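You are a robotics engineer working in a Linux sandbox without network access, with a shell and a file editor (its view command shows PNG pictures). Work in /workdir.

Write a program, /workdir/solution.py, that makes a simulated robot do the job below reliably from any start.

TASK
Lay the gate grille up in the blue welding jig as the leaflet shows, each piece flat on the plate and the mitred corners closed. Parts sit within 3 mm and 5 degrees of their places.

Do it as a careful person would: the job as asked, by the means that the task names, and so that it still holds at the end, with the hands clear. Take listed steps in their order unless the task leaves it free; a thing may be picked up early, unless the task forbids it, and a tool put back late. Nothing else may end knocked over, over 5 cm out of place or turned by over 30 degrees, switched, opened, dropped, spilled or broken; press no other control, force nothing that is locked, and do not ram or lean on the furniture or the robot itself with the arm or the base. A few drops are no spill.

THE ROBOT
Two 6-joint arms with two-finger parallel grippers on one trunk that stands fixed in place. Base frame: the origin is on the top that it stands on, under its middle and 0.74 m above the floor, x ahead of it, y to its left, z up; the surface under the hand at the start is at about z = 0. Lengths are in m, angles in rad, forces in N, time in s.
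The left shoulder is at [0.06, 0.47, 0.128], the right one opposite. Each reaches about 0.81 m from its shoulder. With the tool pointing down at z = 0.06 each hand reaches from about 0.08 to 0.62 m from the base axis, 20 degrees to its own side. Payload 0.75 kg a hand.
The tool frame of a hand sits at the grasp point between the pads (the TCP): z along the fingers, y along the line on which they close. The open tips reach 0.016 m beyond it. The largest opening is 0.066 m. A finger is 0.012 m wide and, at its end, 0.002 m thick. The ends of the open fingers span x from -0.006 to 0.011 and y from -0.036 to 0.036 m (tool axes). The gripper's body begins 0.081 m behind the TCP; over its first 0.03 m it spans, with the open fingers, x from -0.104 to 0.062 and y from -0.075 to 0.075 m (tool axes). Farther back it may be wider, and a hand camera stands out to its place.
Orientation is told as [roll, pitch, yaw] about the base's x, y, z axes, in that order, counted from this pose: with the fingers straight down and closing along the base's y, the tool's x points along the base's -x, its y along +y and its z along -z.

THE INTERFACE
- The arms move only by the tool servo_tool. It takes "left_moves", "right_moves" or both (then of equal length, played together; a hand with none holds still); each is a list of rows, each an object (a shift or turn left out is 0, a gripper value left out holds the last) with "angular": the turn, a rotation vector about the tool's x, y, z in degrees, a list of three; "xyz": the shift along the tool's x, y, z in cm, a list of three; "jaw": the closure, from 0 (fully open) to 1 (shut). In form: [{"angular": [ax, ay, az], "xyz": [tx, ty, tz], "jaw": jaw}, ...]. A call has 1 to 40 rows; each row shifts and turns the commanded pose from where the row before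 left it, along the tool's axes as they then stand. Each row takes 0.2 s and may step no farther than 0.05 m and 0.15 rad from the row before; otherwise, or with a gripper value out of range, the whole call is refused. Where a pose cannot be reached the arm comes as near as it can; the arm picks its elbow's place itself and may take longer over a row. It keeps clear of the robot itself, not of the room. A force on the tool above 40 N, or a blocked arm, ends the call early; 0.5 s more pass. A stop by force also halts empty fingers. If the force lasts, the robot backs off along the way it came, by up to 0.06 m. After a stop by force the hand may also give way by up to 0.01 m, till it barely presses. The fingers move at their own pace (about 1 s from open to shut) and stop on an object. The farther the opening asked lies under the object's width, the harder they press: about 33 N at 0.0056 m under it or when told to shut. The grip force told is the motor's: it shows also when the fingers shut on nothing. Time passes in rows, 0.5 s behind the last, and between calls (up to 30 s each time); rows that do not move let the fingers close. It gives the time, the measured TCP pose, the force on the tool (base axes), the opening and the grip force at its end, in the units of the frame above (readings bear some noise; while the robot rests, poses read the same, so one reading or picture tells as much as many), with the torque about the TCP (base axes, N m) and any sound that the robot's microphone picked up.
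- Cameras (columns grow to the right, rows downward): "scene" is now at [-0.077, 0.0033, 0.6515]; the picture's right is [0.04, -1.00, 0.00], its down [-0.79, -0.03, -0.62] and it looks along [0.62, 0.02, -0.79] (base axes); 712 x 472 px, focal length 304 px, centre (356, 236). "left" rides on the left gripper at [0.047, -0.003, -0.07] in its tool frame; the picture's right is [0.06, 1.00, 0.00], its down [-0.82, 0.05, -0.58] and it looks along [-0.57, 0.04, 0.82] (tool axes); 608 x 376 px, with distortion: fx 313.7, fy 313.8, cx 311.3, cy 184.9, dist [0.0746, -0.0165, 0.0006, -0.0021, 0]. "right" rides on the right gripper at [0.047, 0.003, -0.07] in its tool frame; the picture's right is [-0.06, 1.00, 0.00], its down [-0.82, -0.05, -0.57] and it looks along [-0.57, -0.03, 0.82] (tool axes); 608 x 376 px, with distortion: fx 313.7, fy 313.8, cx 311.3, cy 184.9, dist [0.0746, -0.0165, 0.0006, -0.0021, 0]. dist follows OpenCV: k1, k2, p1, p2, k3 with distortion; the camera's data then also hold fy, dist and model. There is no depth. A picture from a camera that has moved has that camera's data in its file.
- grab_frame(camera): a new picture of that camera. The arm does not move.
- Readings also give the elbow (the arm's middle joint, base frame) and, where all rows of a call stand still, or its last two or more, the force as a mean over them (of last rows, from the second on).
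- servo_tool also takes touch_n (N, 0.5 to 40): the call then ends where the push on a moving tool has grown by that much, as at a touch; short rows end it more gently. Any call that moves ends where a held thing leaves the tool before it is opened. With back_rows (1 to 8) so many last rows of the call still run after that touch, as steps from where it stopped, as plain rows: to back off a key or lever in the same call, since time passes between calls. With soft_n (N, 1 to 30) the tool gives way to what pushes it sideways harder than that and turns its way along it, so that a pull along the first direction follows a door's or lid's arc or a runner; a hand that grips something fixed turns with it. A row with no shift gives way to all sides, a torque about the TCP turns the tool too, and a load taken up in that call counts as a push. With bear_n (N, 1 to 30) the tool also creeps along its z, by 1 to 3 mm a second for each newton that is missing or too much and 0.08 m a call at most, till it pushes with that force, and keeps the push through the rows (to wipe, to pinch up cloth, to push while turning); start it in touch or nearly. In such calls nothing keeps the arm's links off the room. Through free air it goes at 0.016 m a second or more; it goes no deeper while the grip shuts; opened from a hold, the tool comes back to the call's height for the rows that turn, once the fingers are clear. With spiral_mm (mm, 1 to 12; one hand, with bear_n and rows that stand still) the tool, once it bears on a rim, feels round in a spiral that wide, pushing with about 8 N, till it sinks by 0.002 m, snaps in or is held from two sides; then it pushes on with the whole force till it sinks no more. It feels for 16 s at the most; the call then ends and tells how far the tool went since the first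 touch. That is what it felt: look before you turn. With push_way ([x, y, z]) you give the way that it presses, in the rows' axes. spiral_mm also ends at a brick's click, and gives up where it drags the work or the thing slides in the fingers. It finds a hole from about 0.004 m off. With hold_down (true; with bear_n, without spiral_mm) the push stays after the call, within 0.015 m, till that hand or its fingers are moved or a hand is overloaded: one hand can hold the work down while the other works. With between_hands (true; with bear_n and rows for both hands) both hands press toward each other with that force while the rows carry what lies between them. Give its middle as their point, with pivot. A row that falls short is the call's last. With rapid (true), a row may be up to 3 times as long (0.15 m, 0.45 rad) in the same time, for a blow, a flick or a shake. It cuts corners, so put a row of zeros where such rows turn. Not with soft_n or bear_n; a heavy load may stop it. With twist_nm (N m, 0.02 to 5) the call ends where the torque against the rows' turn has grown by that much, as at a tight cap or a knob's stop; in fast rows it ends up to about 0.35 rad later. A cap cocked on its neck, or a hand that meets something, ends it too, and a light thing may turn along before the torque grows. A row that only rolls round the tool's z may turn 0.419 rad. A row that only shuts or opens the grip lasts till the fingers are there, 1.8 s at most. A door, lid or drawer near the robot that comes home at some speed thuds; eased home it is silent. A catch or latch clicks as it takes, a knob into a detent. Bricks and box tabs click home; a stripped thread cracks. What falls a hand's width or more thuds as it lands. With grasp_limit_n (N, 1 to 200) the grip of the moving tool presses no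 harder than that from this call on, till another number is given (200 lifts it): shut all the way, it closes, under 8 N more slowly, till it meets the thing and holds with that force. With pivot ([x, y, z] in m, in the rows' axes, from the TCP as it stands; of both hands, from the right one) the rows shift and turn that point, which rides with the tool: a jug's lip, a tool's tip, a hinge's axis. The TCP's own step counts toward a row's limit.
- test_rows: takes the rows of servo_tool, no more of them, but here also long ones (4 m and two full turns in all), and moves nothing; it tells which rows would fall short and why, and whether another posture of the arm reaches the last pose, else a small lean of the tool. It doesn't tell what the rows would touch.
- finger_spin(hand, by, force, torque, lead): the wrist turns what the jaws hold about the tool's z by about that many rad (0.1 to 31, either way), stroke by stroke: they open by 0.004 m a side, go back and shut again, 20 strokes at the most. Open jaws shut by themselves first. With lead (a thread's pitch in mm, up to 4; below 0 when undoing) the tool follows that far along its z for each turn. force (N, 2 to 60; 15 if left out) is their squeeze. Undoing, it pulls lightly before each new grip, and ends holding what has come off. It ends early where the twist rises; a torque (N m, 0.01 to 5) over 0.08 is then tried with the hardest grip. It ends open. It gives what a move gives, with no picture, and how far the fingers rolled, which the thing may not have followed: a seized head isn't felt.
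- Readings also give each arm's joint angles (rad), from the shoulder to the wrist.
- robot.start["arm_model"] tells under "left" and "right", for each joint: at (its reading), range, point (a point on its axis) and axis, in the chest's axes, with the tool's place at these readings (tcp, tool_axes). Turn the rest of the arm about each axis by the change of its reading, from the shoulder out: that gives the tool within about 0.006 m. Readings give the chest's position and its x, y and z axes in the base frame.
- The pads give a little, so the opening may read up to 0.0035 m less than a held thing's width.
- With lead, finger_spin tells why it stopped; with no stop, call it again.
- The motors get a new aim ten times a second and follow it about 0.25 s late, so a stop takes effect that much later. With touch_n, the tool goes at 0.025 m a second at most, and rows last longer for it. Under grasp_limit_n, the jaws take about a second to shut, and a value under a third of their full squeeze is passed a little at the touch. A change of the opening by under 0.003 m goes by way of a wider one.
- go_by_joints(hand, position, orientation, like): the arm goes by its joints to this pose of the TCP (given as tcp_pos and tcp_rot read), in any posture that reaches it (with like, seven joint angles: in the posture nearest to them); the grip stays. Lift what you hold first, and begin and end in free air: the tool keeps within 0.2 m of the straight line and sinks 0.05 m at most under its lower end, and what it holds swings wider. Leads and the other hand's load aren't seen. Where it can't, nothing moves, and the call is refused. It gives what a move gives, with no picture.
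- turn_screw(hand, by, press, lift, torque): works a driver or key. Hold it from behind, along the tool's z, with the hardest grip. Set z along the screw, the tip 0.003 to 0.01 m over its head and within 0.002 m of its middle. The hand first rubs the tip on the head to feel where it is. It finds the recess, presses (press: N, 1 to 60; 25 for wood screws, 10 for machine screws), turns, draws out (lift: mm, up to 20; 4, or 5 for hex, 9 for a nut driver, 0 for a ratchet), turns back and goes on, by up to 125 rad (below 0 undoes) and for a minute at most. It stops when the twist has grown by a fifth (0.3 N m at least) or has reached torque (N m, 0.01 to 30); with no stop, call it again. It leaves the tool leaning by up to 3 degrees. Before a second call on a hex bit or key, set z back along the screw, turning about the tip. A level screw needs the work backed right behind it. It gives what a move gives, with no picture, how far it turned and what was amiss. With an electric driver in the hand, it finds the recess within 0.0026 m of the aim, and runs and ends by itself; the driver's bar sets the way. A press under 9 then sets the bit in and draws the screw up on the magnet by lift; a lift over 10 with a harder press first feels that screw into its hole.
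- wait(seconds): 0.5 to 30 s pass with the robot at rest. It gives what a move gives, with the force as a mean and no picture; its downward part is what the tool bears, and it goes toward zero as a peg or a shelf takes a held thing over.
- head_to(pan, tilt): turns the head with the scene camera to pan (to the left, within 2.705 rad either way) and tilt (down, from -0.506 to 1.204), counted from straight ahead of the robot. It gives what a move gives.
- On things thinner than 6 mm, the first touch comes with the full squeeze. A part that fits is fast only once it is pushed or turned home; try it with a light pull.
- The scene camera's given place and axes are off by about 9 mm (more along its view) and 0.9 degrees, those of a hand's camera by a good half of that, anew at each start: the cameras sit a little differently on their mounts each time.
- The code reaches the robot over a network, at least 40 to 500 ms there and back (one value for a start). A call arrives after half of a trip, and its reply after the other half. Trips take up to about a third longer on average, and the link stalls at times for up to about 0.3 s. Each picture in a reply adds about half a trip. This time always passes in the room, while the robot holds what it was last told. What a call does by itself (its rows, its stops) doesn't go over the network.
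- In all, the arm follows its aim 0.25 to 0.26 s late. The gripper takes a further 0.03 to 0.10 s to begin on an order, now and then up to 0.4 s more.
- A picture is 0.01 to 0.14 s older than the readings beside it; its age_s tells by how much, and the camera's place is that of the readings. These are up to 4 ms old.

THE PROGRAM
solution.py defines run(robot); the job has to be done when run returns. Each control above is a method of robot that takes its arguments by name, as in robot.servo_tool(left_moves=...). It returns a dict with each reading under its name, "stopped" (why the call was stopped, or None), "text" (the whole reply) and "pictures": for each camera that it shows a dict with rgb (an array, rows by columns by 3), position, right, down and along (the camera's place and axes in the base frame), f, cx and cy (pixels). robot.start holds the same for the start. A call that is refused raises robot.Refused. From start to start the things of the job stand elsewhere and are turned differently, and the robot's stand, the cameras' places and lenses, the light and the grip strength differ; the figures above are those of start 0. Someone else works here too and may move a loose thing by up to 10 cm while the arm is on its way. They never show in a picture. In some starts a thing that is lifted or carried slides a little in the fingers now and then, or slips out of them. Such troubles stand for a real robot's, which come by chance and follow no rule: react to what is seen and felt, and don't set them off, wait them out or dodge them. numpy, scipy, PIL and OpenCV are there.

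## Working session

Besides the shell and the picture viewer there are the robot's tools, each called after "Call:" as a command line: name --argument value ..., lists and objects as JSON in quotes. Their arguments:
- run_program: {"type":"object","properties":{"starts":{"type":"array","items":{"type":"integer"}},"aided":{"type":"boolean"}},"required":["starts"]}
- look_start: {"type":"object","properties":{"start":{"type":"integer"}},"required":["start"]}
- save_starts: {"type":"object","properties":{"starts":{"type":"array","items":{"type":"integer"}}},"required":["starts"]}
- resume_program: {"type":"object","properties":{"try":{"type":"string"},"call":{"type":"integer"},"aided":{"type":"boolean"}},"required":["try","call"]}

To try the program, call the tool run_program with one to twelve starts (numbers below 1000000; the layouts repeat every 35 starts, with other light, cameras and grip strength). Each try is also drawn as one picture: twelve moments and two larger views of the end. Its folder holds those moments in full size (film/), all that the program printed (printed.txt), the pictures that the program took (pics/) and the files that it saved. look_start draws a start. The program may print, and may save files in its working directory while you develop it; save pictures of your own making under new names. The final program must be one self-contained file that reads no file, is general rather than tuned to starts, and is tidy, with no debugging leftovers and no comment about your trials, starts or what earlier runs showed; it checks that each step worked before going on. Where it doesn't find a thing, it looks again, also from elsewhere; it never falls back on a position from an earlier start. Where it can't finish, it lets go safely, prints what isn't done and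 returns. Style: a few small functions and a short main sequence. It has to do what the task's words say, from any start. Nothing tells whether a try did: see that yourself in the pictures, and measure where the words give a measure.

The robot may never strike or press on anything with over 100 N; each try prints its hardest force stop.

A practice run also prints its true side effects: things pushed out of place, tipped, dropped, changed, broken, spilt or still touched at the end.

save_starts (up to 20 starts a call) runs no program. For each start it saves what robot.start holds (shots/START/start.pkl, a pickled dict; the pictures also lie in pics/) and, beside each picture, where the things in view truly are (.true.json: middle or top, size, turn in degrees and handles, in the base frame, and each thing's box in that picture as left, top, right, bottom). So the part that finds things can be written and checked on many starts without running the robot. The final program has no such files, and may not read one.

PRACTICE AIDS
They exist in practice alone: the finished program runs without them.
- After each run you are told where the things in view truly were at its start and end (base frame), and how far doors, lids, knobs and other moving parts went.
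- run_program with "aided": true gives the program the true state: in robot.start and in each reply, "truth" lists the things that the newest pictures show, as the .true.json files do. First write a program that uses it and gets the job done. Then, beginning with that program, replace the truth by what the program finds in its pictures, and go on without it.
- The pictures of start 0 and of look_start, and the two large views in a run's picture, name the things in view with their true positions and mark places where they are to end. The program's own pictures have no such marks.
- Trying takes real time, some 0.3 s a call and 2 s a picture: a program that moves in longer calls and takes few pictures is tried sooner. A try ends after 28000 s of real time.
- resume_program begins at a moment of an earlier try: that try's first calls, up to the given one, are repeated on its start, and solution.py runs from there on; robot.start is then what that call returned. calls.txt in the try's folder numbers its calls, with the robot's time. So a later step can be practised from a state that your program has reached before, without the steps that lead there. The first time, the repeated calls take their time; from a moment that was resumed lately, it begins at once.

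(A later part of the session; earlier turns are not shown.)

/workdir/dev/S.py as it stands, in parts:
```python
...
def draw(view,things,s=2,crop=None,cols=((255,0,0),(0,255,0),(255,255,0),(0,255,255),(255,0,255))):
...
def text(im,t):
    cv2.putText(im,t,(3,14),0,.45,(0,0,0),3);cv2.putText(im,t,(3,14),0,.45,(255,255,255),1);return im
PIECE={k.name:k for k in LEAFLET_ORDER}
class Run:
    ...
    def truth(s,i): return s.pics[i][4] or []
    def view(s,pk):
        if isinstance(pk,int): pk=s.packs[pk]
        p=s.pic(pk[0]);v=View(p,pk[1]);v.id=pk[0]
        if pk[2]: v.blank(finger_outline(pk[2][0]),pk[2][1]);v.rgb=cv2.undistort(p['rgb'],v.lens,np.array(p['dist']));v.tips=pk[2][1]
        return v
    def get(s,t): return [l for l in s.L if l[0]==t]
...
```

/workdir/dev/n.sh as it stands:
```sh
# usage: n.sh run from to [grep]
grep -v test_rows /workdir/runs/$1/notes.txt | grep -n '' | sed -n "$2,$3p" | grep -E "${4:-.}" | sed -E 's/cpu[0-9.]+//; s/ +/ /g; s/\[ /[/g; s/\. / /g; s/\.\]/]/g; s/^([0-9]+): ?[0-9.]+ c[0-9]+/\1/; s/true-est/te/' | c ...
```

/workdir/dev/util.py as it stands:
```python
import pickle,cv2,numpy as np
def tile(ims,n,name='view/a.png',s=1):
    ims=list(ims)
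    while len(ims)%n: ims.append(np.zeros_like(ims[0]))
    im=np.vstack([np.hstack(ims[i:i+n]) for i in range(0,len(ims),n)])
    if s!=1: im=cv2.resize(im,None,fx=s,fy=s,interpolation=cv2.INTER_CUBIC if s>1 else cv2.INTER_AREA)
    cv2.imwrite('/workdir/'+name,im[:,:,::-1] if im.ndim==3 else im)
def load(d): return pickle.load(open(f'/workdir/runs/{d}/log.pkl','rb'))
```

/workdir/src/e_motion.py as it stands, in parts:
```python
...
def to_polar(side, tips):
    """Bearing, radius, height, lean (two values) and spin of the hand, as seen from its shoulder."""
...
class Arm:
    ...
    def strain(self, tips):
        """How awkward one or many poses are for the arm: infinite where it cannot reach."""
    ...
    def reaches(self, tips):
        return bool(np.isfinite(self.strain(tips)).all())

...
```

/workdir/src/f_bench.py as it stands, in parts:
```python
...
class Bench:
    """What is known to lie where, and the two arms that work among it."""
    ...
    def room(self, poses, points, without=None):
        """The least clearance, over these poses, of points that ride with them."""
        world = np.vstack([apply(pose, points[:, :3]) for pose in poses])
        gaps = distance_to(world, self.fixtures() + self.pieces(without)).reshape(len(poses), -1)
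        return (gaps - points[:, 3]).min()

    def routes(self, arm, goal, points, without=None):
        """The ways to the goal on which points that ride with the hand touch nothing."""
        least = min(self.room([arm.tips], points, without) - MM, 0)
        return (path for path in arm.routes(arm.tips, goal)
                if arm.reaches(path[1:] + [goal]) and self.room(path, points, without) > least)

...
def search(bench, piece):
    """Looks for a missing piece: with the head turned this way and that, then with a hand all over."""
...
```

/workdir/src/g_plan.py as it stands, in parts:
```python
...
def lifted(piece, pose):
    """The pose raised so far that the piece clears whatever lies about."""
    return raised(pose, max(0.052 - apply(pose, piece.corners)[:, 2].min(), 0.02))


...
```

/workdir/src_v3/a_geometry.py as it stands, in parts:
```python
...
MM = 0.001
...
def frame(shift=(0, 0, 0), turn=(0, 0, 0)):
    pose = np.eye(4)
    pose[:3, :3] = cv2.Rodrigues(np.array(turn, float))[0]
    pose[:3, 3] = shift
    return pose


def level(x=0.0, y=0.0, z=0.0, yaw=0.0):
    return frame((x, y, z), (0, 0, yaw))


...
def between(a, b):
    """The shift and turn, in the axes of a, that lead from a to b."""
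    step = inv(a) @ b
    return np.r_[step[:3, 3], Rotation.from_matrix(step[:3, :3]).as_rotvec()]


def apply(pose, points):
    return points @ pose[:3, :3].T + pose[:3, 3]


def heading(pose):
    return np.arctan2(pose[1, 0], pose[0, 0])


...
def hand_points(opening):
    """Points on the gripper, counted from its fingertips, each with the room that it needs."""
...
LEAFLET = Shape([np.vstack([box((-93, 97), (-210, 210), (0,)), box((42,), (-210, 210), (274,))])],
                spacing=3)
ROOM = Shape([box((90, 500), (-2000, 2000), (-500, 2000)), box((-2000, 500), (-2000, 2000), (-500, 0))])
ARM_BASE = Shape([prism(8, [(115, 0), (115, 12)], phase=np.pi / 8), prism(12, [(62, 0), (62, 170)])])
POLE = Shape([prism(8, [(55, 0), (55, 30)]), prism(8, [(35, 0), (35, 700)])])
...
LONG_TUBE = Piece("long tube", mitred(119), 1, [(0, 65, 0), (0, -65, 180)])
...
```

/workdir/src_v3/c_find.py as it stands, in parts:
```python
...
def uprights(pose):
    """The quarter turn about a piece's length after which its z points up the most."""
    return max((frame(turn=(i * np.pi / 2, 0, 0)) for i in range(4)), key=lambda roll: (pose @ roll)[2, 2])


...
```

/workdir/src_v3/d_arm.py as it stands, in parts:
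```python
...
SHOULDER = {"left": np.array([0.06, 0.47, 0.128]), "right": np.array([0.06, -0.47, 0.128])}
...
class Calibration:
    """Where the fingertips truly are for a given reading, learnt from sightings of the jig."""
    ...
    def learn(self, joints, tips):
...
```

```bash
cd /workdir; sh dev/n.sh 018_start218 1 2000 'PLAN long|review long|TROUBLE|!!' | cut -c1-175 | tail -45; sh dev/n.sh 018_start234 1 2000 'PLAN long|review long|TROUBLE|!!' | head -12
```

```text
145 p101 TROUBLE the diamond does not go into its place
210 p123 !! servo_tool stopped in row 21 (right hand): the held thing left the tool; the commanded pose is now the measured one []
211 p123 TROUBLE right arm: stopped in row 21 (right hand): the held thing left the tool
212 p123 TROUBLE the bar slipped out
225 p133 TROUBLE the fingers do not get down beside the bar
234 p137 !! servo_tool stopped in row 1 (right hand): the held thing left the tool; the commanded pose is now the measured one []
235 p137 TROUBLE right arm: stopped in row 1 (right hand): the held thing left the tool
236 p137 TROUBLE the bar slipped out
257 p146 review long tube place None 0.74 jig [295.1 27.1 25 ] y0.1 t0.0 te [-0.1 -0.1 -0 ] tilt 0
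258 p146 PLAN long tube left [266.7 239.2 25 ] y89.1 t0.0 -> [223.7 -55.2 22 ] y89.0 t0.0 grasp [16 0 -3 18 0 179] lean 0.0 
275 p151 review long tube place 0 0.76 jig [0.4 66.7 21.7] y0.1 t0.0 te [-0.4 -0.7 0.3] tilt 0
276 p153 review long tube place None 0.64 jig [326.5 162 17.8] y-143.1 t7.9 te [0.3 1.1 0.1] tilt 7
277 p153 PLAN long tube left [132.4 273 17.8] y-54.1 t7.9 -> [353.7 -57.5 22 ] y-91.0 t0.0 grasp [-16 0 -3 0 -11 0] lean 0.0 
284 p155 TROUBLE there is no way to carry the long tube
302 p159 review long tube place None 0.66 jig [322.8 161 18.3] y-144.2 t7.5 te [0.4 0.9 -0.4] tilt 7
303 p159 PLAN long tube left [133.3 269.1 18.3] y-55.2 t7.5 -> [353.7 -57.5 22 ] y-91.0 t0.0 grasp [-16 0 -3 0 -11 0] lean 0.0 
310 p161 TROUBLE there is no way to carry the long tube
328 p165 review long tube place None 0.66 jig [318.1 157.3 17.9] y-144.6 t7.6 te [-0.5 0.9 1.1] tilt 8
329 p165 PLAN long tube left [136.9 264.4 17.9] y-55.6 t7.6 -> [353.7 -57.5 22 ] y-91.0 t0.0 grasp [-16 0 -3 0 -0 180] lean 0.0 
336 p167 TROUBLE there is no way to carry the long tube
354 p171 review long tube place None 0.72 jig [317.6 147.7 18.7] y-149.4 t9.8 te [0.5 1.7 0 ] tilt 9
355 p171 PLAN long tube left [146.6 263.7 18.7] y-60.3 t9.8 -> [353.7 -57.5 22 ] y-91.0 t0.0 grasp [16 0 1 0 -11 0] lean 0.0 
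362 p173 TROUBLE there is no way to carry the long tube
380 p177 review long tube place None 0.77 jig [306.7 139.3 19.5] y-151.2 t9.5 te [-0.1 0.5 0.5] tilt 10
381 p177 PLAN long tube left [154.8 252.7 19.5] y-62.2 t9.5 -> [353.7 -57.5 22 ] y-91.0 t0.0 grasp [-16 0 -3 -18 -0 179] lean 0.0 
385 p178 !! servo_tool None ["left hand out of reach, approached as far as the arm can: row 2 (row 2: the arm would meet the robot's body; short by 0.004 m and 0.0 rad)"]
386 p178 TROUBLE left arm: fell short
387 p180 review long tube place None 0.71 jig [306.8 139.6 19.7] y-151.4 t9.5 te [0.1 0.6 0.2] tilt 10
388 p180 PLAN long tube left [154.5 252.8 19.7] y-62.3 t9.5 -> [353.7 -57.5 22 ] y-91.0 t0.0 grasp [-16 0 -3 -18 -0 179] lean 0.0 
392 p181 !! servo_tool None ["left hand out of reach, approached as far as the arm can: row 2 (row 2: the arm would meet the robot's body; short by 0.004 m and 0.0 rad)"]
393 p181 TROUBLE left arm: fell short
394 p183 review long tube place None 0.75 jig [306.7 139.4 19.8] y-151.2 t10.1 te [0 0.5 0.2] tilt 10
395 p183 PLAN long tube left [154.6 252.8 19.8] y-62.2 t10.1 -> [353.7 -57.5 22 ] y-91.0 t0.0 grasp [16 0 1 -18 -0 179] lean 0.0 
402 p185 TROUBLE there is no way to carry the long tube
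420 p189 review long tube place None 0.81 jig [302.2 148.2 17.8] y-158.5 t9.9 te [-0.6 0.5 0.1] tilt 10
421 p189 PLAN long tube left [145.8 248.4 17.8] y-69.5 t9.9 -> [353.7 -57.5 22 ] y-91.0 t0.0 grasp [-16 0 -3 -18 -0 179] lean 0.0 
422 p189 TROUBLE there is no way to the long tube
423 p191 review long tube place None 0.80 jig [302.4 148.4 17.9] y-158.6 t10.8 te [-0.4 0.6 0 ] tilt 10
424 p191 PLAN long tube left [145.6 248.6 17.9] y-69.6 t10.8 -> [353.7 -57.5 22 ] y-91.0 t0.0 grasp [-16 0 -3 -18 -0 179] lean 0.0 
425 p191 TROUBLE there is no way to the long tube
426 p193 review long tube place None 0.80 jig [302.4 148.2 17.7] y-158.6 t10.8 te [-0.4 0.5 0.3] tilt 10
427 p193 PLAN long tube left [145.8 248.6 17.7] y-69.6 t10.8 -> [140 110 10] y-91.0 t0.0 grasp [0 0 -3 0 -0 0] lean 0.0 
440 p198 review long tube place None 0.77 jig [163.6 151.8 9.5] y179.7 t0.0 te [-0.4 -0.2 0.5] tilt 0
205 p115 review long tube place None 0.77 jig [287.7 170.6 19.5] y-84.7 t4.8 te [-0.4 -0.6 0.6] tilt 5
206 p115 PLAN long tube left [111.5 340.1 19.5] y4.8 t4.8 -> [220 320 25] y-90.5 t0.0 grasp [65 0 -3 0 23 0] lean 0.0 
213 p117 !! servo_tool stopped in row 24 (left hand): the arm was blocked; the commanded pose is now the measured one []
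214 p117 TROUBLE left arm: stopped in row 24 (left hand): the arm was blocked
215 p117 TROUBLE the long tube slipped out
216 p117 !! servo_tool None ["left hand out of reach, approached as far as the arm can: row 1 (row 1: the arm can't take that pose from this posture; short by 0.0 m and 0
217 p117 TROUBLE left arm: fell short
218 p117 !! servo_tool stopped in row 3 (left hand): the held thing left the tool; the commanded pose is now the measured one []
219 p117 TROUBLE left arm: stopped in row 3 (left hand): the held thing left the tool
220 p119 review long tube place None 0.79 jig [216 102.5 24.3] y-151.3 t9.9 te [0.8 -0.6 1.8] tilt 11
221 p119 PLAN long tube left [178.9 267.9 24.3] y-61.7 t9.9 -> [214.7 51.6 22 ] y89.5 t0.0 grasp [16 0 -3 0 11 0] lean 0.0 
222 p120 TROUBLE the long tube is not where it was
```

View /workdir/runs/018_start218/film.png

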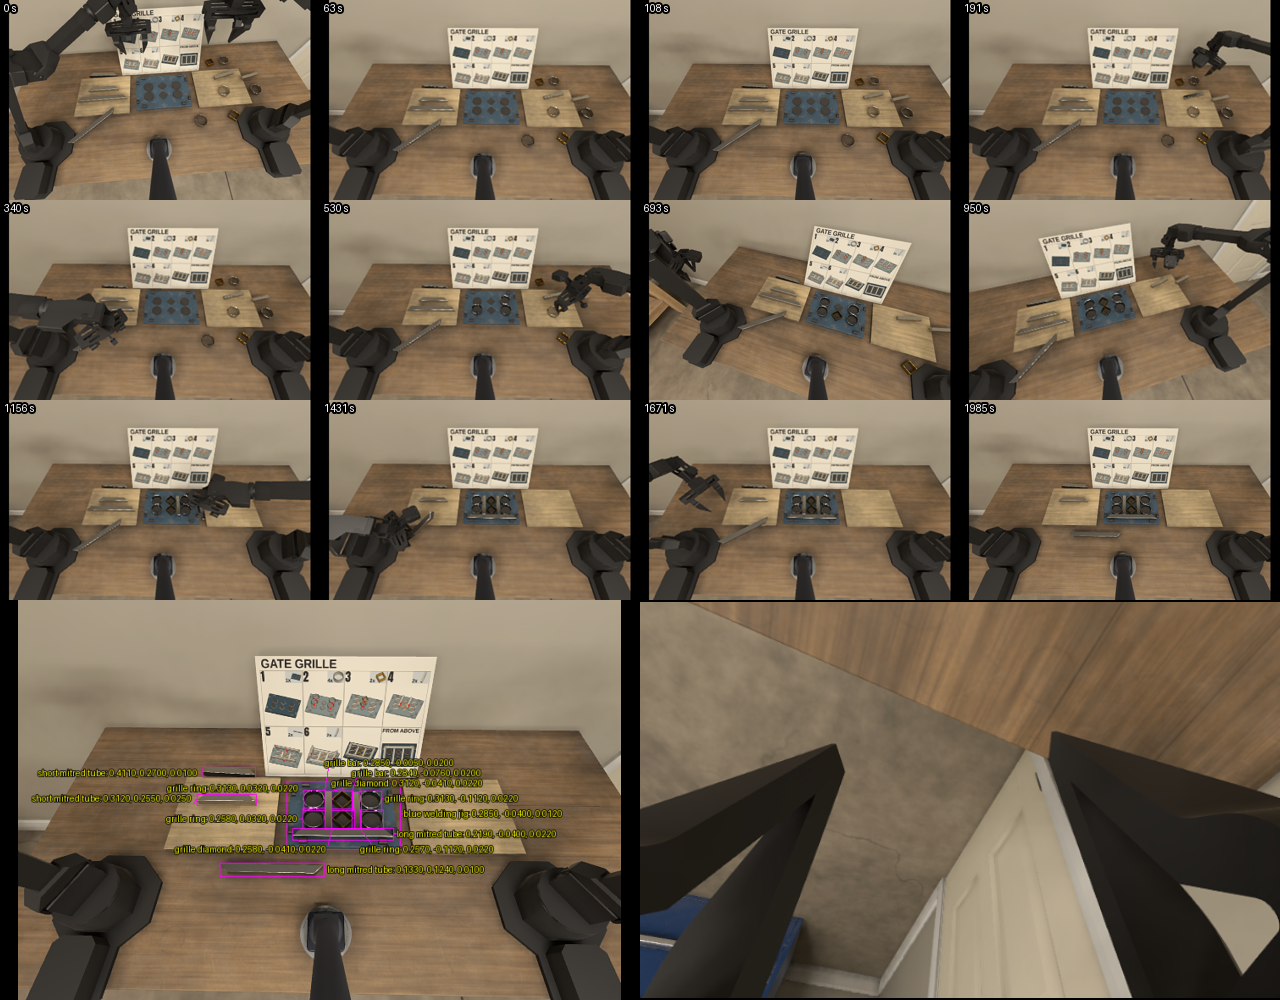

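```bash
cd /workdir/dev && cat > c1.py <<'E'
from S import *
import pickle,re
class Rb: start=pickle.load(open('/workdir/shots/0/start.pkl','rb'))
for run in sys.argv[1:]:
    R=Run(run);N=open('../runs/%s/notes.txt'%run).read().split('\n')
    b=Bench(Rb);b.jig=R.jig;b.boards=R.boards;b.furniture=[(ROOM,level(R.leaflet[0,3])),(POLE,level()),(LEAFLET,R.leaflet)]+[(ARM_BASE,level(*p[:2])) for p in SHOULDER.values()];a=b.arms[0]
    for l in R.get('learn')[:14]:
        if l[1]=='left': a.calibration.learn(l[2],l[3])
    for n in N:
        if 'PLAN' in n: pl=n
        if 'no way to carry' in n:
            pid=int(re.search(r' p(\d+)',n)[1]);c=[c for c in R.get('check') if c[2]<=pid][-1];k=PIECE[c[1]];held,tips=c[4],c[5]
            g=[float(x) for x in re.findall(r'-?\d+\.?\d*',pl.split('->')[1])[:4]];goal=level(*np.array(g[:3])*MM,np.radians(g[3]))
            load=np.c_[apply(held,k.points),np.full(len(k.points),.003)];H=hand_points(k.width);G=lifted(k,goal)@inv(held)
            print(run,pid,'start',(to_polar('left',tips)*100),'goal',to_polar('left',G)*100,'strain %.1f'%a.strain(G),'room hand %.0f %.0f load %.0f %.0f'%tuple(1000*b.room([T],P) for P in (H,load) for T in (tips,G)))
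            print('   ',*['%s%.0f/%.0f'%('' if a.reaches(p[1:]) else 'x',b.room(p,H)*1000,b.room(p,load)*1000) for p in a.routes(tips,G)])
E
OMP_NUM_THREADS=1 python3 c1.py 018_start218 018_start217 018_start219; cd ..; sh dev/n.sh 018_start234 206 214;  sh dev/n.sh 018_start218 277 302 | cut -c1-100
```

```text
018_start218 155 start [-123.5   19.3    6.3   18.5  -22.7   29. ] goal [-104.7   58.8    5.9   11.7   18.9  -55.1] strain inf room hand 21 33 load -2 26
    x33/11 x33/9 x33/9 x33/9 x33/9 x33/5 x33/21 x33/21 x33/21 x33/21 x33/21 x33/21 x21/-3 x33/8 x33/8 x33/8 x33/8 x28/1 x33/21 x33/21 x33/21 x33/21 x33/21 x33/21
018_start218 161 start [-123.3   19.7    6.4   17.3  -24.1   27.3] goal [-104.7   58.8    5.9   10.7   17.3  -55. ] strain inf room hand 24 34 load -1 26
    x34/11 x34/10 x34/10 x34/10 x34/10 x34/4 x34/22 x34/22 x34/22 x34/22 x34/22 x34/22 x24/-2 x34/9 x34/9 x34/9 x34/9 x30/1 x34/22 x34/22 x34/22 x34/22 x34/22 x34/22
018_start218 167 start [-124.8   20.6    6.5   11.    -4.4 -282.3] goal [-104.7   58.9    6.2   15.9   25.7  258.7] strain inf room hand 12 36 load 7 26
    x11/-6 x32/-8 x32/-3 x32/-6 x32/-5 x8/-3 x12/26 x22/26 x22/26 x22/26 x22/26 x13/26 x12/-8 x26/-6 x26/-3 x33/-6 x33/-6 x7/-5 x12/26 x22/26 x22/26 x22/26 x22/26 x13/26
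018_start218 173 start [-116.5   23.7    7.3   17.   -26.5   10.6] goal [-107.4   61.5    6.4    5.     8.7  -52. ] strain inf room hand 66 42 load 2 26
    x42/12 x42/10 x40/10 x40/10 x40/10 x39/0 x42/22 x42/22 x42/22 x42/22 x42/22 x42/17 x42/2 x42/7 x40/7 x40/11 x40/11 x40/0 x42/22 x42/22 x42/22 x42/22 x42/22 x42/18
018_start218 185 start [-115.8   25.     7.3   16.8  -27.1 -307.6] goal [-107.4   61.6    6.4   -2.2   -3.7  262. ] strain inf room hand 33 43 load 16 26
    x27/3 x31/15 x27/15 x22/15 x18/15 x-9/12 x38/26 x38/26 x38/26 x38/26 x38/26 x23/15 x24/-1 x31/15 x27/15 x23/15 x18/14 x-9/12 x38/26 x38/26 x38/26 x38/26 x38/26 x23/14
018_start217 129 start [-47.2  16.2   7.4  34.3  13.2 -58.3] goal [-84.4  50.2   6.5  44.6  51.4 -71.5] strain inf room hand 36 8 load 2 26
    x8/6 x8/-1 x8/-1 x8/-1 x8/-1 x8/5 x8/23 x8/23 x8/23 x8/23 x8/23 x8/23 x8/6 x8/-1 x8/-1 x8/-1 x8/-1 x8/5 x8/23 x8/23 x8/23 x8/23 x8/23 x8/23
018_start219 112 start [-109.8   19.1    5.7   -0.8  -19.6   -5.4] goal [-123.6   55.4    6.   -17.7    7.9  115.2] strain inf room hand 36 41 load -3 26
    x34/5 x34/3 x34/3 x35/3 x35/3 x35/3 x41/23 x41/23 x41/23 x41/23 x41/23 x41/23 x36/5 x36/3 x37/3 x35/3 x35/3 x35/2 x41/23 x41/23 x41/23 x41/23 x41/23 x41/23
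206 p115 PLAN long tube left [111.5 340.1 19.5] y4.8 t4.8 -> [220 320 25] y-90.5 t0.0 grasp [65 0 -3 0 23 0] lean 0.0 
207 p116 look [0 -0.7 0 ] 0.55 te [-0.5 0.1 0.5] tilt 5
208 p116 settle z41 n1 [-0.5 -1 -0.2] F [-0 0 1]
209 p116 press z29 n1 [0.2 0 -0.1] F [0 -0 1]
210 p116 settle z22 n1 [-0.5 0.2 0.5] F [0 -0 0]
211 p116 hold gap 19.4 [0.2 0 0.8]
212 p117 check 0.60 same te [-0.4 0.1 0.5] tilt 5
213 p117 !! servo_tool stopped in row 24 (left hand): the arm was blocked; the commanded pose is now the measured one []
214 p117 TROUBLE left arm: stopped in row 24 (left hand): the arm was blocked
277 p153 PLAN long tube left [132.4 273 17.8] y-54.1 t7.9 -> [353.7 -57.5 22 ] y-91.0 t0.0 grasp [-1
278 p154 look [0 0.8 0.1] 0.76 te [0.2 0.3 -0 ] tilt 7
279 p154 settle z32 n1 [0.4 -0.2 0.6] F [0 0 2]
280 p154 press z21 n1 [0.4 -0.8 0.2] F [-0 0 1]
281 p154 settle z14 n1 [0.4 -0.4 0.1] F [-1 0 2]
282 p154 hold gap 19.6 [0.5 0 1.3]
283 p155 check 0.60 [-0.9 0.2 6.4 -0.2 -23.8 0.6] te [-0.1 1.3 0.2] tilt 30
284 p155 TROUBLE there is no way to carry the long tube
285 p156 check 0.34 same te [-3.9 1.3 10.4] tilt 46
286 p157 check 0.51 [-1.5 0.1 7.8 -0 -24.2 0.1] te [-0.1 0.8 0.9] tilt 40
287 p157 press z62 n1 [-1.4 0.1 -1.7] F [1 -1 2]
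288 p157 press z58 n1 [-1.2 -0.4 -1.1] F [1 -1 2]
289 p157 press z54 n1 [-0.9 -0.1 -1.7] F [1 -2 2]
290 p157 press z50 n1 [-0.4 0.3 -1.9] F [-0 0 2]
291 p157 press z46 n1 [-0.9 0.3 -1.9] F [-0 -1 2]
292 p157 press z42 n1 [-1.1 0.7 -1.3] F [-0 -1 2]
293 p157 press z38 n1 [-0.9 0.9 -1.1] F [1 -1 2]
294 p157 press z34 n1 [-0.9 0.4 -1.6] F [1 -0 2]
295 p157 press z30 n1 [-0.1 0.1 -1.5] F [1 -1 2]
296 p157 press z26 n1 [-0.3 0.5 -1 ] F [0 -0 3]
297 p157 press z22 n1 [-0.3 0.7 -1.4] F [0 -0 0]
298 p157 press z18 n1 [-0.2 0.9 -1.2] F [1 -0 1]
299 p157 press z14 n1 [-0.3 0.6 -0.5] F [0 -1 -0]
300 p157 press z10 n1 [-2.7 0.1 -2.9] F [-2 6 17]
301 p157 press z6 n1 BLOCKED [-5.8 -0.6 -4.6] F [-3 8 26]
302 p159 review long tube place None 0.66 jig [322.8 161 18.3] y-144.2 t7.5 te [0.4 0.9 -0.4] tilt 7
```

```bash
cd /workdir/dev && cat > c2.py <<'E'
from S import *
R=Run(sys.argv[1]);ims=[]
for i in map(int,sys.argv[2:]):
    v=R.view(i);ims.append(text(draw(v,[(ARM_BASE,level(.06,.47))],1),'p%d'%i))
tile(ims,2)
E
OMP_NUM_THREADS=1 python3 c2.py 018_start218 152 153 154 155
```

```text
(no output)
```

View /workdir/view/a.png

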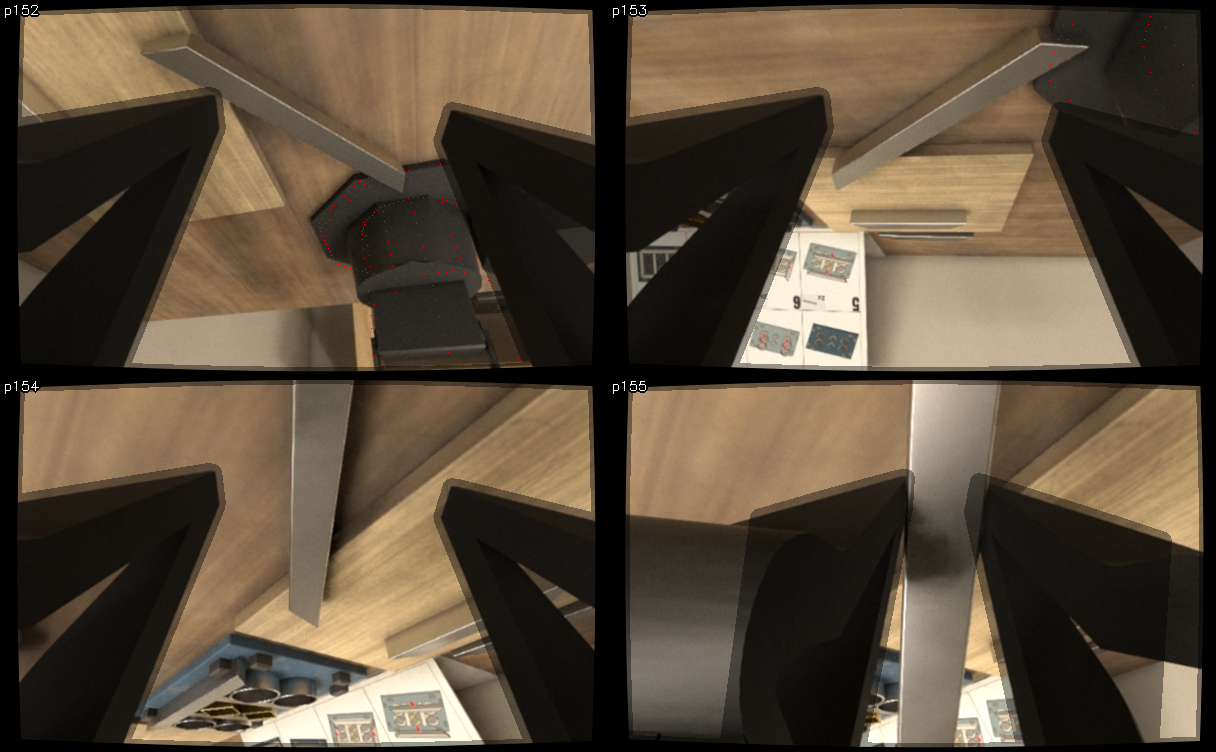

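```bash
cd /workdir/dev && cat > c3.py <<'E'
from S import *
import os
for d in sorted(glob.glob('../runs/01[4578]_*')):
    run=os.path.basename(d);R=Run(run);looks={l[2]:l for l in R.get('look')}
    for _,name,pid,held,r,tips in R.get('check'):
        if 'long' not in name or pid-1 not in looks: continue
        def T(i):
            P=[t for t in R.truth(i) if 'long' in t['name']]
            return min(P,key=lambda t:norm(np.array(t['centre'])[:2]-(tips@held)[:2,3])) if P else None
        a,b=T(pid-1),T(pid)
        if not a or not b: continue
        est=looks[pid-1][3][1];W=frame(np.array(a['centre'])-est[:3,3]);P=apply(W@est,LONG_TUBE.points)-SHOULDER['left']*(1,1,0);i=norm(P[:,:2],axis=1).argmin()
        E=apply(W@est,LONG_TUBE.ends);k=norm(E[:,:2]-SHOULDER['left'][:2],axis=1).argmin();E2=apply(tips@r,LONG_TUBE.ends)
        sh=inv(held)[0,3]*1000*(1 if k else -1);sw=np.degrees(between(held,r)[4])
        if norm(P[i,:2])<.135 or abs(sw)>3 or abs(sh)>20: print(run[1:3],run[9:],pid,'r%.0f az%.0f'%(norm(P[i,:2])*1000,np.degrees(np.arctan2(P[i,1],P[i,0]))),'z near/far %.0f %.0f -> %.0f %.0f'%(*E[[k,1-k],2]*1000,*E2[[k,1-k],2]*1000),'tilt %d>%d'%(a['tilt'],b['tilt']),'toward base %.0f depth %.0f'%(sh,10-abs(inv(held)[2,3])*0-1000*(uprights(est).T@inv(held))[2,3]))
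E
OMP_NUM_THREADS=1 python3 c3.py; OMP_NUM_THREADS=1 python3 c2.py 018_start234 114 115 116 117
```

```text
15 141 154 r155 az-20 z near/far 12 34 -> 62 82 tilt 15>14 toward base 64 depth 12
15 149 130 r102 az-62 z near/far 10 10 -> 21 112 tilt 0>21 toward base 17 depth 14
15 149 134 r104 az-63 z near/far 10 10 -> 61 61 tilt 0>0 toward base 16 depth 14
15 164 156 r117 az-88 z near/far 10 30 -> 39 86 tilt 5>5 toward base -65 depth 13
15 164 161 r134 az-51 z near/far 10 10 -> 62 62 tilt 0>0 toward base -16 depth 13
17 177 132 r134 az-2 z near/far 25 25 -> 62 63 tilt 0>0 toward base -15 depth 14
17 189 146 r134 az-1 z near/far 25 25 -> 64 55 tilt 0>0 toward base -16 depth 13
17 190 134 r117 az6 z near/far 10 10 -> 64 64 tilt 0>0 toward base -32 depth 14
17 190 139 r184 az1 z near/far 25 25 -> 46 71 tilt 0>0 toward base -16 depth 14
17 201 105 r108 az-16 z near/far 10 10 -> 54 71 tilt 90>90 toward base 0 depth 9
17 206 118 r98 az-74 z near/far 10 32 -> 60 83 tilt 6>6 toward base -15 depth 14
18 195 105 r119 az-41 z near/far 10 10 -> 61 62 tilt 90>90 toward base -1 depth 8
18 214 126 r135 az-54 z near/far 10 10 -> 60 61 tilt 0>0 toward base -17 depth 14
18 217 129 r99 az16 z near/far 10 32 -> 23 109 tilt 12>28 toward base -16 depth 9
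18 217 135 r107 az12 z near/far 10 34 -> 62 86 tilt 15>19 toward base -17 depth 13
18 218 155 r81 az-89 z near/far 8 28 -> 19 131 tilt 7>30 toward base 16 depth 14
18 218 161 r84 az-87 z near/far 8 28 -> 20 130 tilt 7>29 toward base 16 depth 14
18 218 167 r88 az-85 z near/far 10 28 -> 28 116 tilt 8>24 toward base 16 depth 13
18 218 173 r88 az-72 z near/far 9 29 -> 22 111 tilt 9>23 toward base -16 depth 9
18 218 185 r101 az-68 z near/far 10 30 -> 39 95 tilt 10>17 toward base -15 depth 10
18 218 195 r102 az-65 z near/far 10 26 -> 28 110 tilt 10>22 toward base 1 depth 15
18 219 102 r242 az-11 z near/far 25 25 -> 50 63 tilt 0>0 toward base -15 depth 13
18 219 112 r102 az-64 z near/far 10 10 -> 21 111 tilt 0>21 toward base 17 depth 13
18 219 118 r106 az-64 z near/far 10 10 -> 57 65 tilt 0>0 toward base 17 depth 13
18 234 117 r117 az-87 z near/far 10 30 -> 62 83 tilt 5>5 toward base -65 depth 14
18 234 124 r113 az-49 z near/far 15 37 -> 43 106 tilt 11>19 toward base 16 depth 13
```

View /workdir/view/a.png

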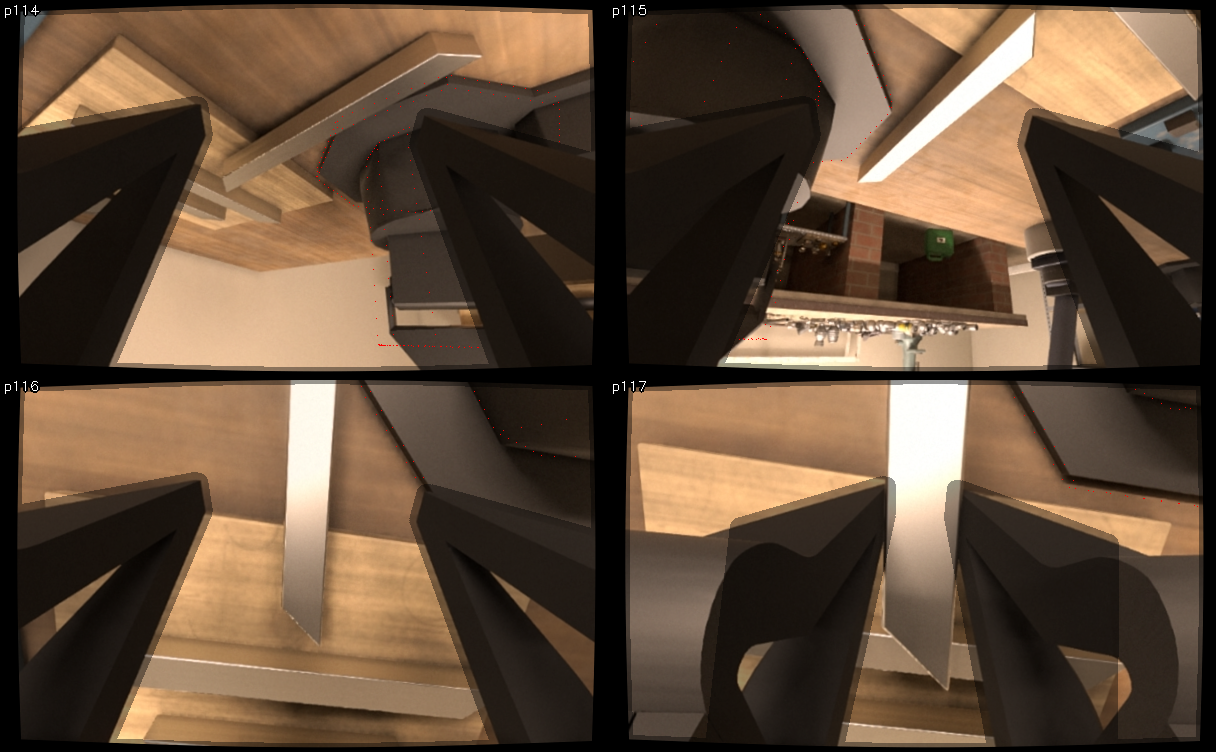

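```bash
cd /workdir/dev && cat > c4.py <<'E'
from S import *
import os
for d in sorted(glob.glob('../runs/01[78]_*')):
    run=os.path.basename(d);R=Run(run);J=[t for i in R.pics for t in R.truth(i) if 'jig' in t['name']]
    if not J or not hasattr(R,'jig'): continue
    j=J[0];W=R.jig@inv(level(*j['centre'][:2],0,heading(R.jig)+np.arctan(np.tan(np.radians(j['yaw'])-heading(R.jig)))));s=run[9:]
    for side in SHOULDER:
        c=Calibration(side);L=[l for l in R.get('learn') if l[1]==side][:5]
        for l in L: c.learn(l[2],l[3])
        s+=' %s %s'%(((apply(W,SHOULDER[side])-SHOULDER[side])[:2]*1000).round(),(c.errors[6:8]*1000).round())
    print(s)
E
OMP_NUM_THREADS=1 python3 c4.py; cat p1.py; grep -n "furniture" ../src/*.py | cut -c1-150
```

```text
177 [ 4. -4.] [12. -4.] [ 4. -4.] [10. -4.]
178 [ 4. -1.] [ 3. -1.] [ 3. -1.] [ 7. -2.]
189 [1. 1.] [1. 1.] [-3.  1.] [-3.  4.]
190 [-12.   6.] [-9.  7.] [-7.  6.] [-3.  6.]
192 [-3.  0.] [-7. -1.] [11.  0.] [4. 0.]
195 [11.  5.] [0. 0.] [0. 5.] [0. 0.]
201 [8. 4.] [2. 6.] [10.  4.] [12.  4.]
206 [14.  4.] [12.  5.] [9. 4.] [4. 5.]
195 [11.  5.] [14.  3.] [0. 5.] [11.  4.]
210 [21. -6.] [23. -3.] [18. -6.] [24. -6.]
214 [1. 6.] [-4.  6.] [0. 6.] [2. 3.]
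215 [13.  2.] [16.  3.] [-6.  2.] [1. 2.]
216 [ 1. -1.] [ 2. -1.] [ 4. -1.] [ 7. -3.]
217 [-11.  -5.] [-11. -10.] [ 1. -5.] [ 8. -7.]
218 [ 13. -13.] [11. -8.] [ -4. -12.] [-12. -13.]
219 [-8.  8.] [-2.  6.] [-4.  8.] [-2. 12.]
234 [-2. -7.] [-7. -6.] [-10.  -7.] [-12.  -5.]
from S import *
import json
class Fake:
    def __init__(s,st): s.start=st
def accepts(arm,path):
    T=path[-1]@inv(TIPS);sp=abs(to_polar(arm.side,T)[5]);r=norm((T[:3,3]-.048*T[:3,2]-SHOULDER[arm.side])[:2]);return r>np.interp(sp,[0,.8,2.3,3],[.135,.17,.17,.148])
Arm.accepts=accepts
def lie(k,t,B):
    T=level(*t['centre'],np.radians(t['yaw']));ti=np.radians(min(t['tilt'],180-t['tilt']))
    if ti>1:
        if k is not BAR: T=T@frame(turn=(np.pi/2,0,0))
        ti=abs(ti-np.pi/2)
    if t['centre'][2]>k.height/2+.002 and t['foot_top_z'][0]<.004:
        if not k.hollow: ti=np.arcsin((t['centre'][2]-k.height/2)/(k.length/2))
        O=[frame(T[:3,3])@frame(turn=ti*level(yaw=a+heading(T))[:3,0])@frame(-T[:3,3])@T for a in (np.arange(0,6.28,.2) if k.hollow else (1.57,-1.57))]
        T=max(O,key=lambda T:distance_to(apply(T,k.points),[(BOARD,b) for b in B]).min())
    return T
def mk(n):
    st=pickle.load(open('../shots/%d/start.pkl'%n,'rb'));tr={}
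    for f in glob.glob('../shots/%d/pics/*.true.json'%n):
        for t in json.load(open(f))['things']: tr[t['name'],tuple(t['centre'])]=t
    tr=list(tr.values())
    if not tr: return
    b=Bench(Fake(st));g=lambda t:level(*t['centre'][:2],0,np.radians(t['yaw']))
    b.jig=[g(t) for t in tr if 'jig' in t['name']][0];b.boards=[g(t) for t in tr if 'board' in t['name']];LF=[level(*t['centre'][:2]) for t in tr if 'leaf' in t['name']][0]
    b.furniture=[(ROOM,level(LF[0,3])),(LEAFLET,LF),(POLE,level())]+[(ARM_BASE,level(*p[:2])) for p in SHOULDER.values()]
    b.parts=[Part(KIND[t['name']],lie(KIND[t['name']],t,b.boards)) for t in tr if t['name'] in KIND];return b
if __name__=='__main__':
  for n in map(int,sys.argv[1:]):
    b=mk(n)
    if not b: continue
    out=[];t0=time.time()
    for k in LEAFLET_ORDER:
        for p in [p for p in b.parts if p.piece is k]:
            o=k.name[0]+':'
            for _ in range(4):
                G=goals_for(b,p)
                try: r=plan(b,p,G)
                except Trouble: o+='FAIL';break
                arm,a,ln,g,z=r;a=a@ln;c=(between(uprights(r.pose),g@DOWN)*U);c='%s%s%s%s'%('s%d'%round(c[0]) if abs(c[0])>1 else '','d%d'%(k.height*500-c[2]) if c[2]>-2 else '','p%d'%np.degrees(np.arcsin(abs(g[0,2]))) if abs(g[0,2])>.1 else '','ROLL%.1f'%np.arccos(ln[2,2]) if ln[2,2]<.999 else '');pts=np.vstack([hand_points(k.width),np.c_[apply(inv(g),k.points),np.full(len(k.points),.008)]])
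                o+=arm.side[0].upper()+c+('' if b.route(arm,lifted(k,a)@g,lifted(k,z)@g,pts,p) else 'NOROUTE')
                p.pose=z
                if .5<abs(z[2,2])<.9: p.pose=level(*z[:2,3],z[2,3]-.005,heading(z));o+='~';continue
                d=[apart(z,b.jig@q) for q in k.places]
                if min(d)<1e-4: p.place=int(np.argmin(d));break
            out.append(o)
    print(n,'%.0fs'%(time.time()-t0),*[o for o in out if len(o)>3],flush=True)
../src/f_bench.py:22:        self.jig, self.boards, self.furniture, self.parts = None, [], [], []
../src/f_bench.py:36:        return self.furniture + [(JIG, self.jig)] + [(BOARD, pose) for pose in self.boards]
../src/f_bench.py:67:                path = self.furniture and next(self.routes(arm, arm.home, hand_points(OPEN)), None)
../src/f_bench.py:118:                bench.furniture = [(ROOM, level(leaflet[0, 3])), (POLE, level()), (LEAFLET, leaflet)]
../src/f_bench.py:119:                bench.furniture += [(ARM_BASE, level(*point[:2])) for point in SHOULDER.values()]
../src/f_bench.py:190:        for shape, pose in [(JIG_PLATE, bench.jig)] + bench.furniture[2:] + bench.pieces():
../src/f_bench.py:193:        for piece, guess in candidates(view, missing(bench, group), tint, bench.furniture + bench.pieces()):
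../src/g_plan.py:39:    gaps = distance_to(points.reshape(-1, 3), bench.furniture[1:] + bench.pieces(part))
../src/z_log.py:50:wrap(globals(), 'survey', lambda r, bench: (STATE.update(bench=bench), LOG.append(('bench', bench.jig, bench.boards, bench.furnitur
```

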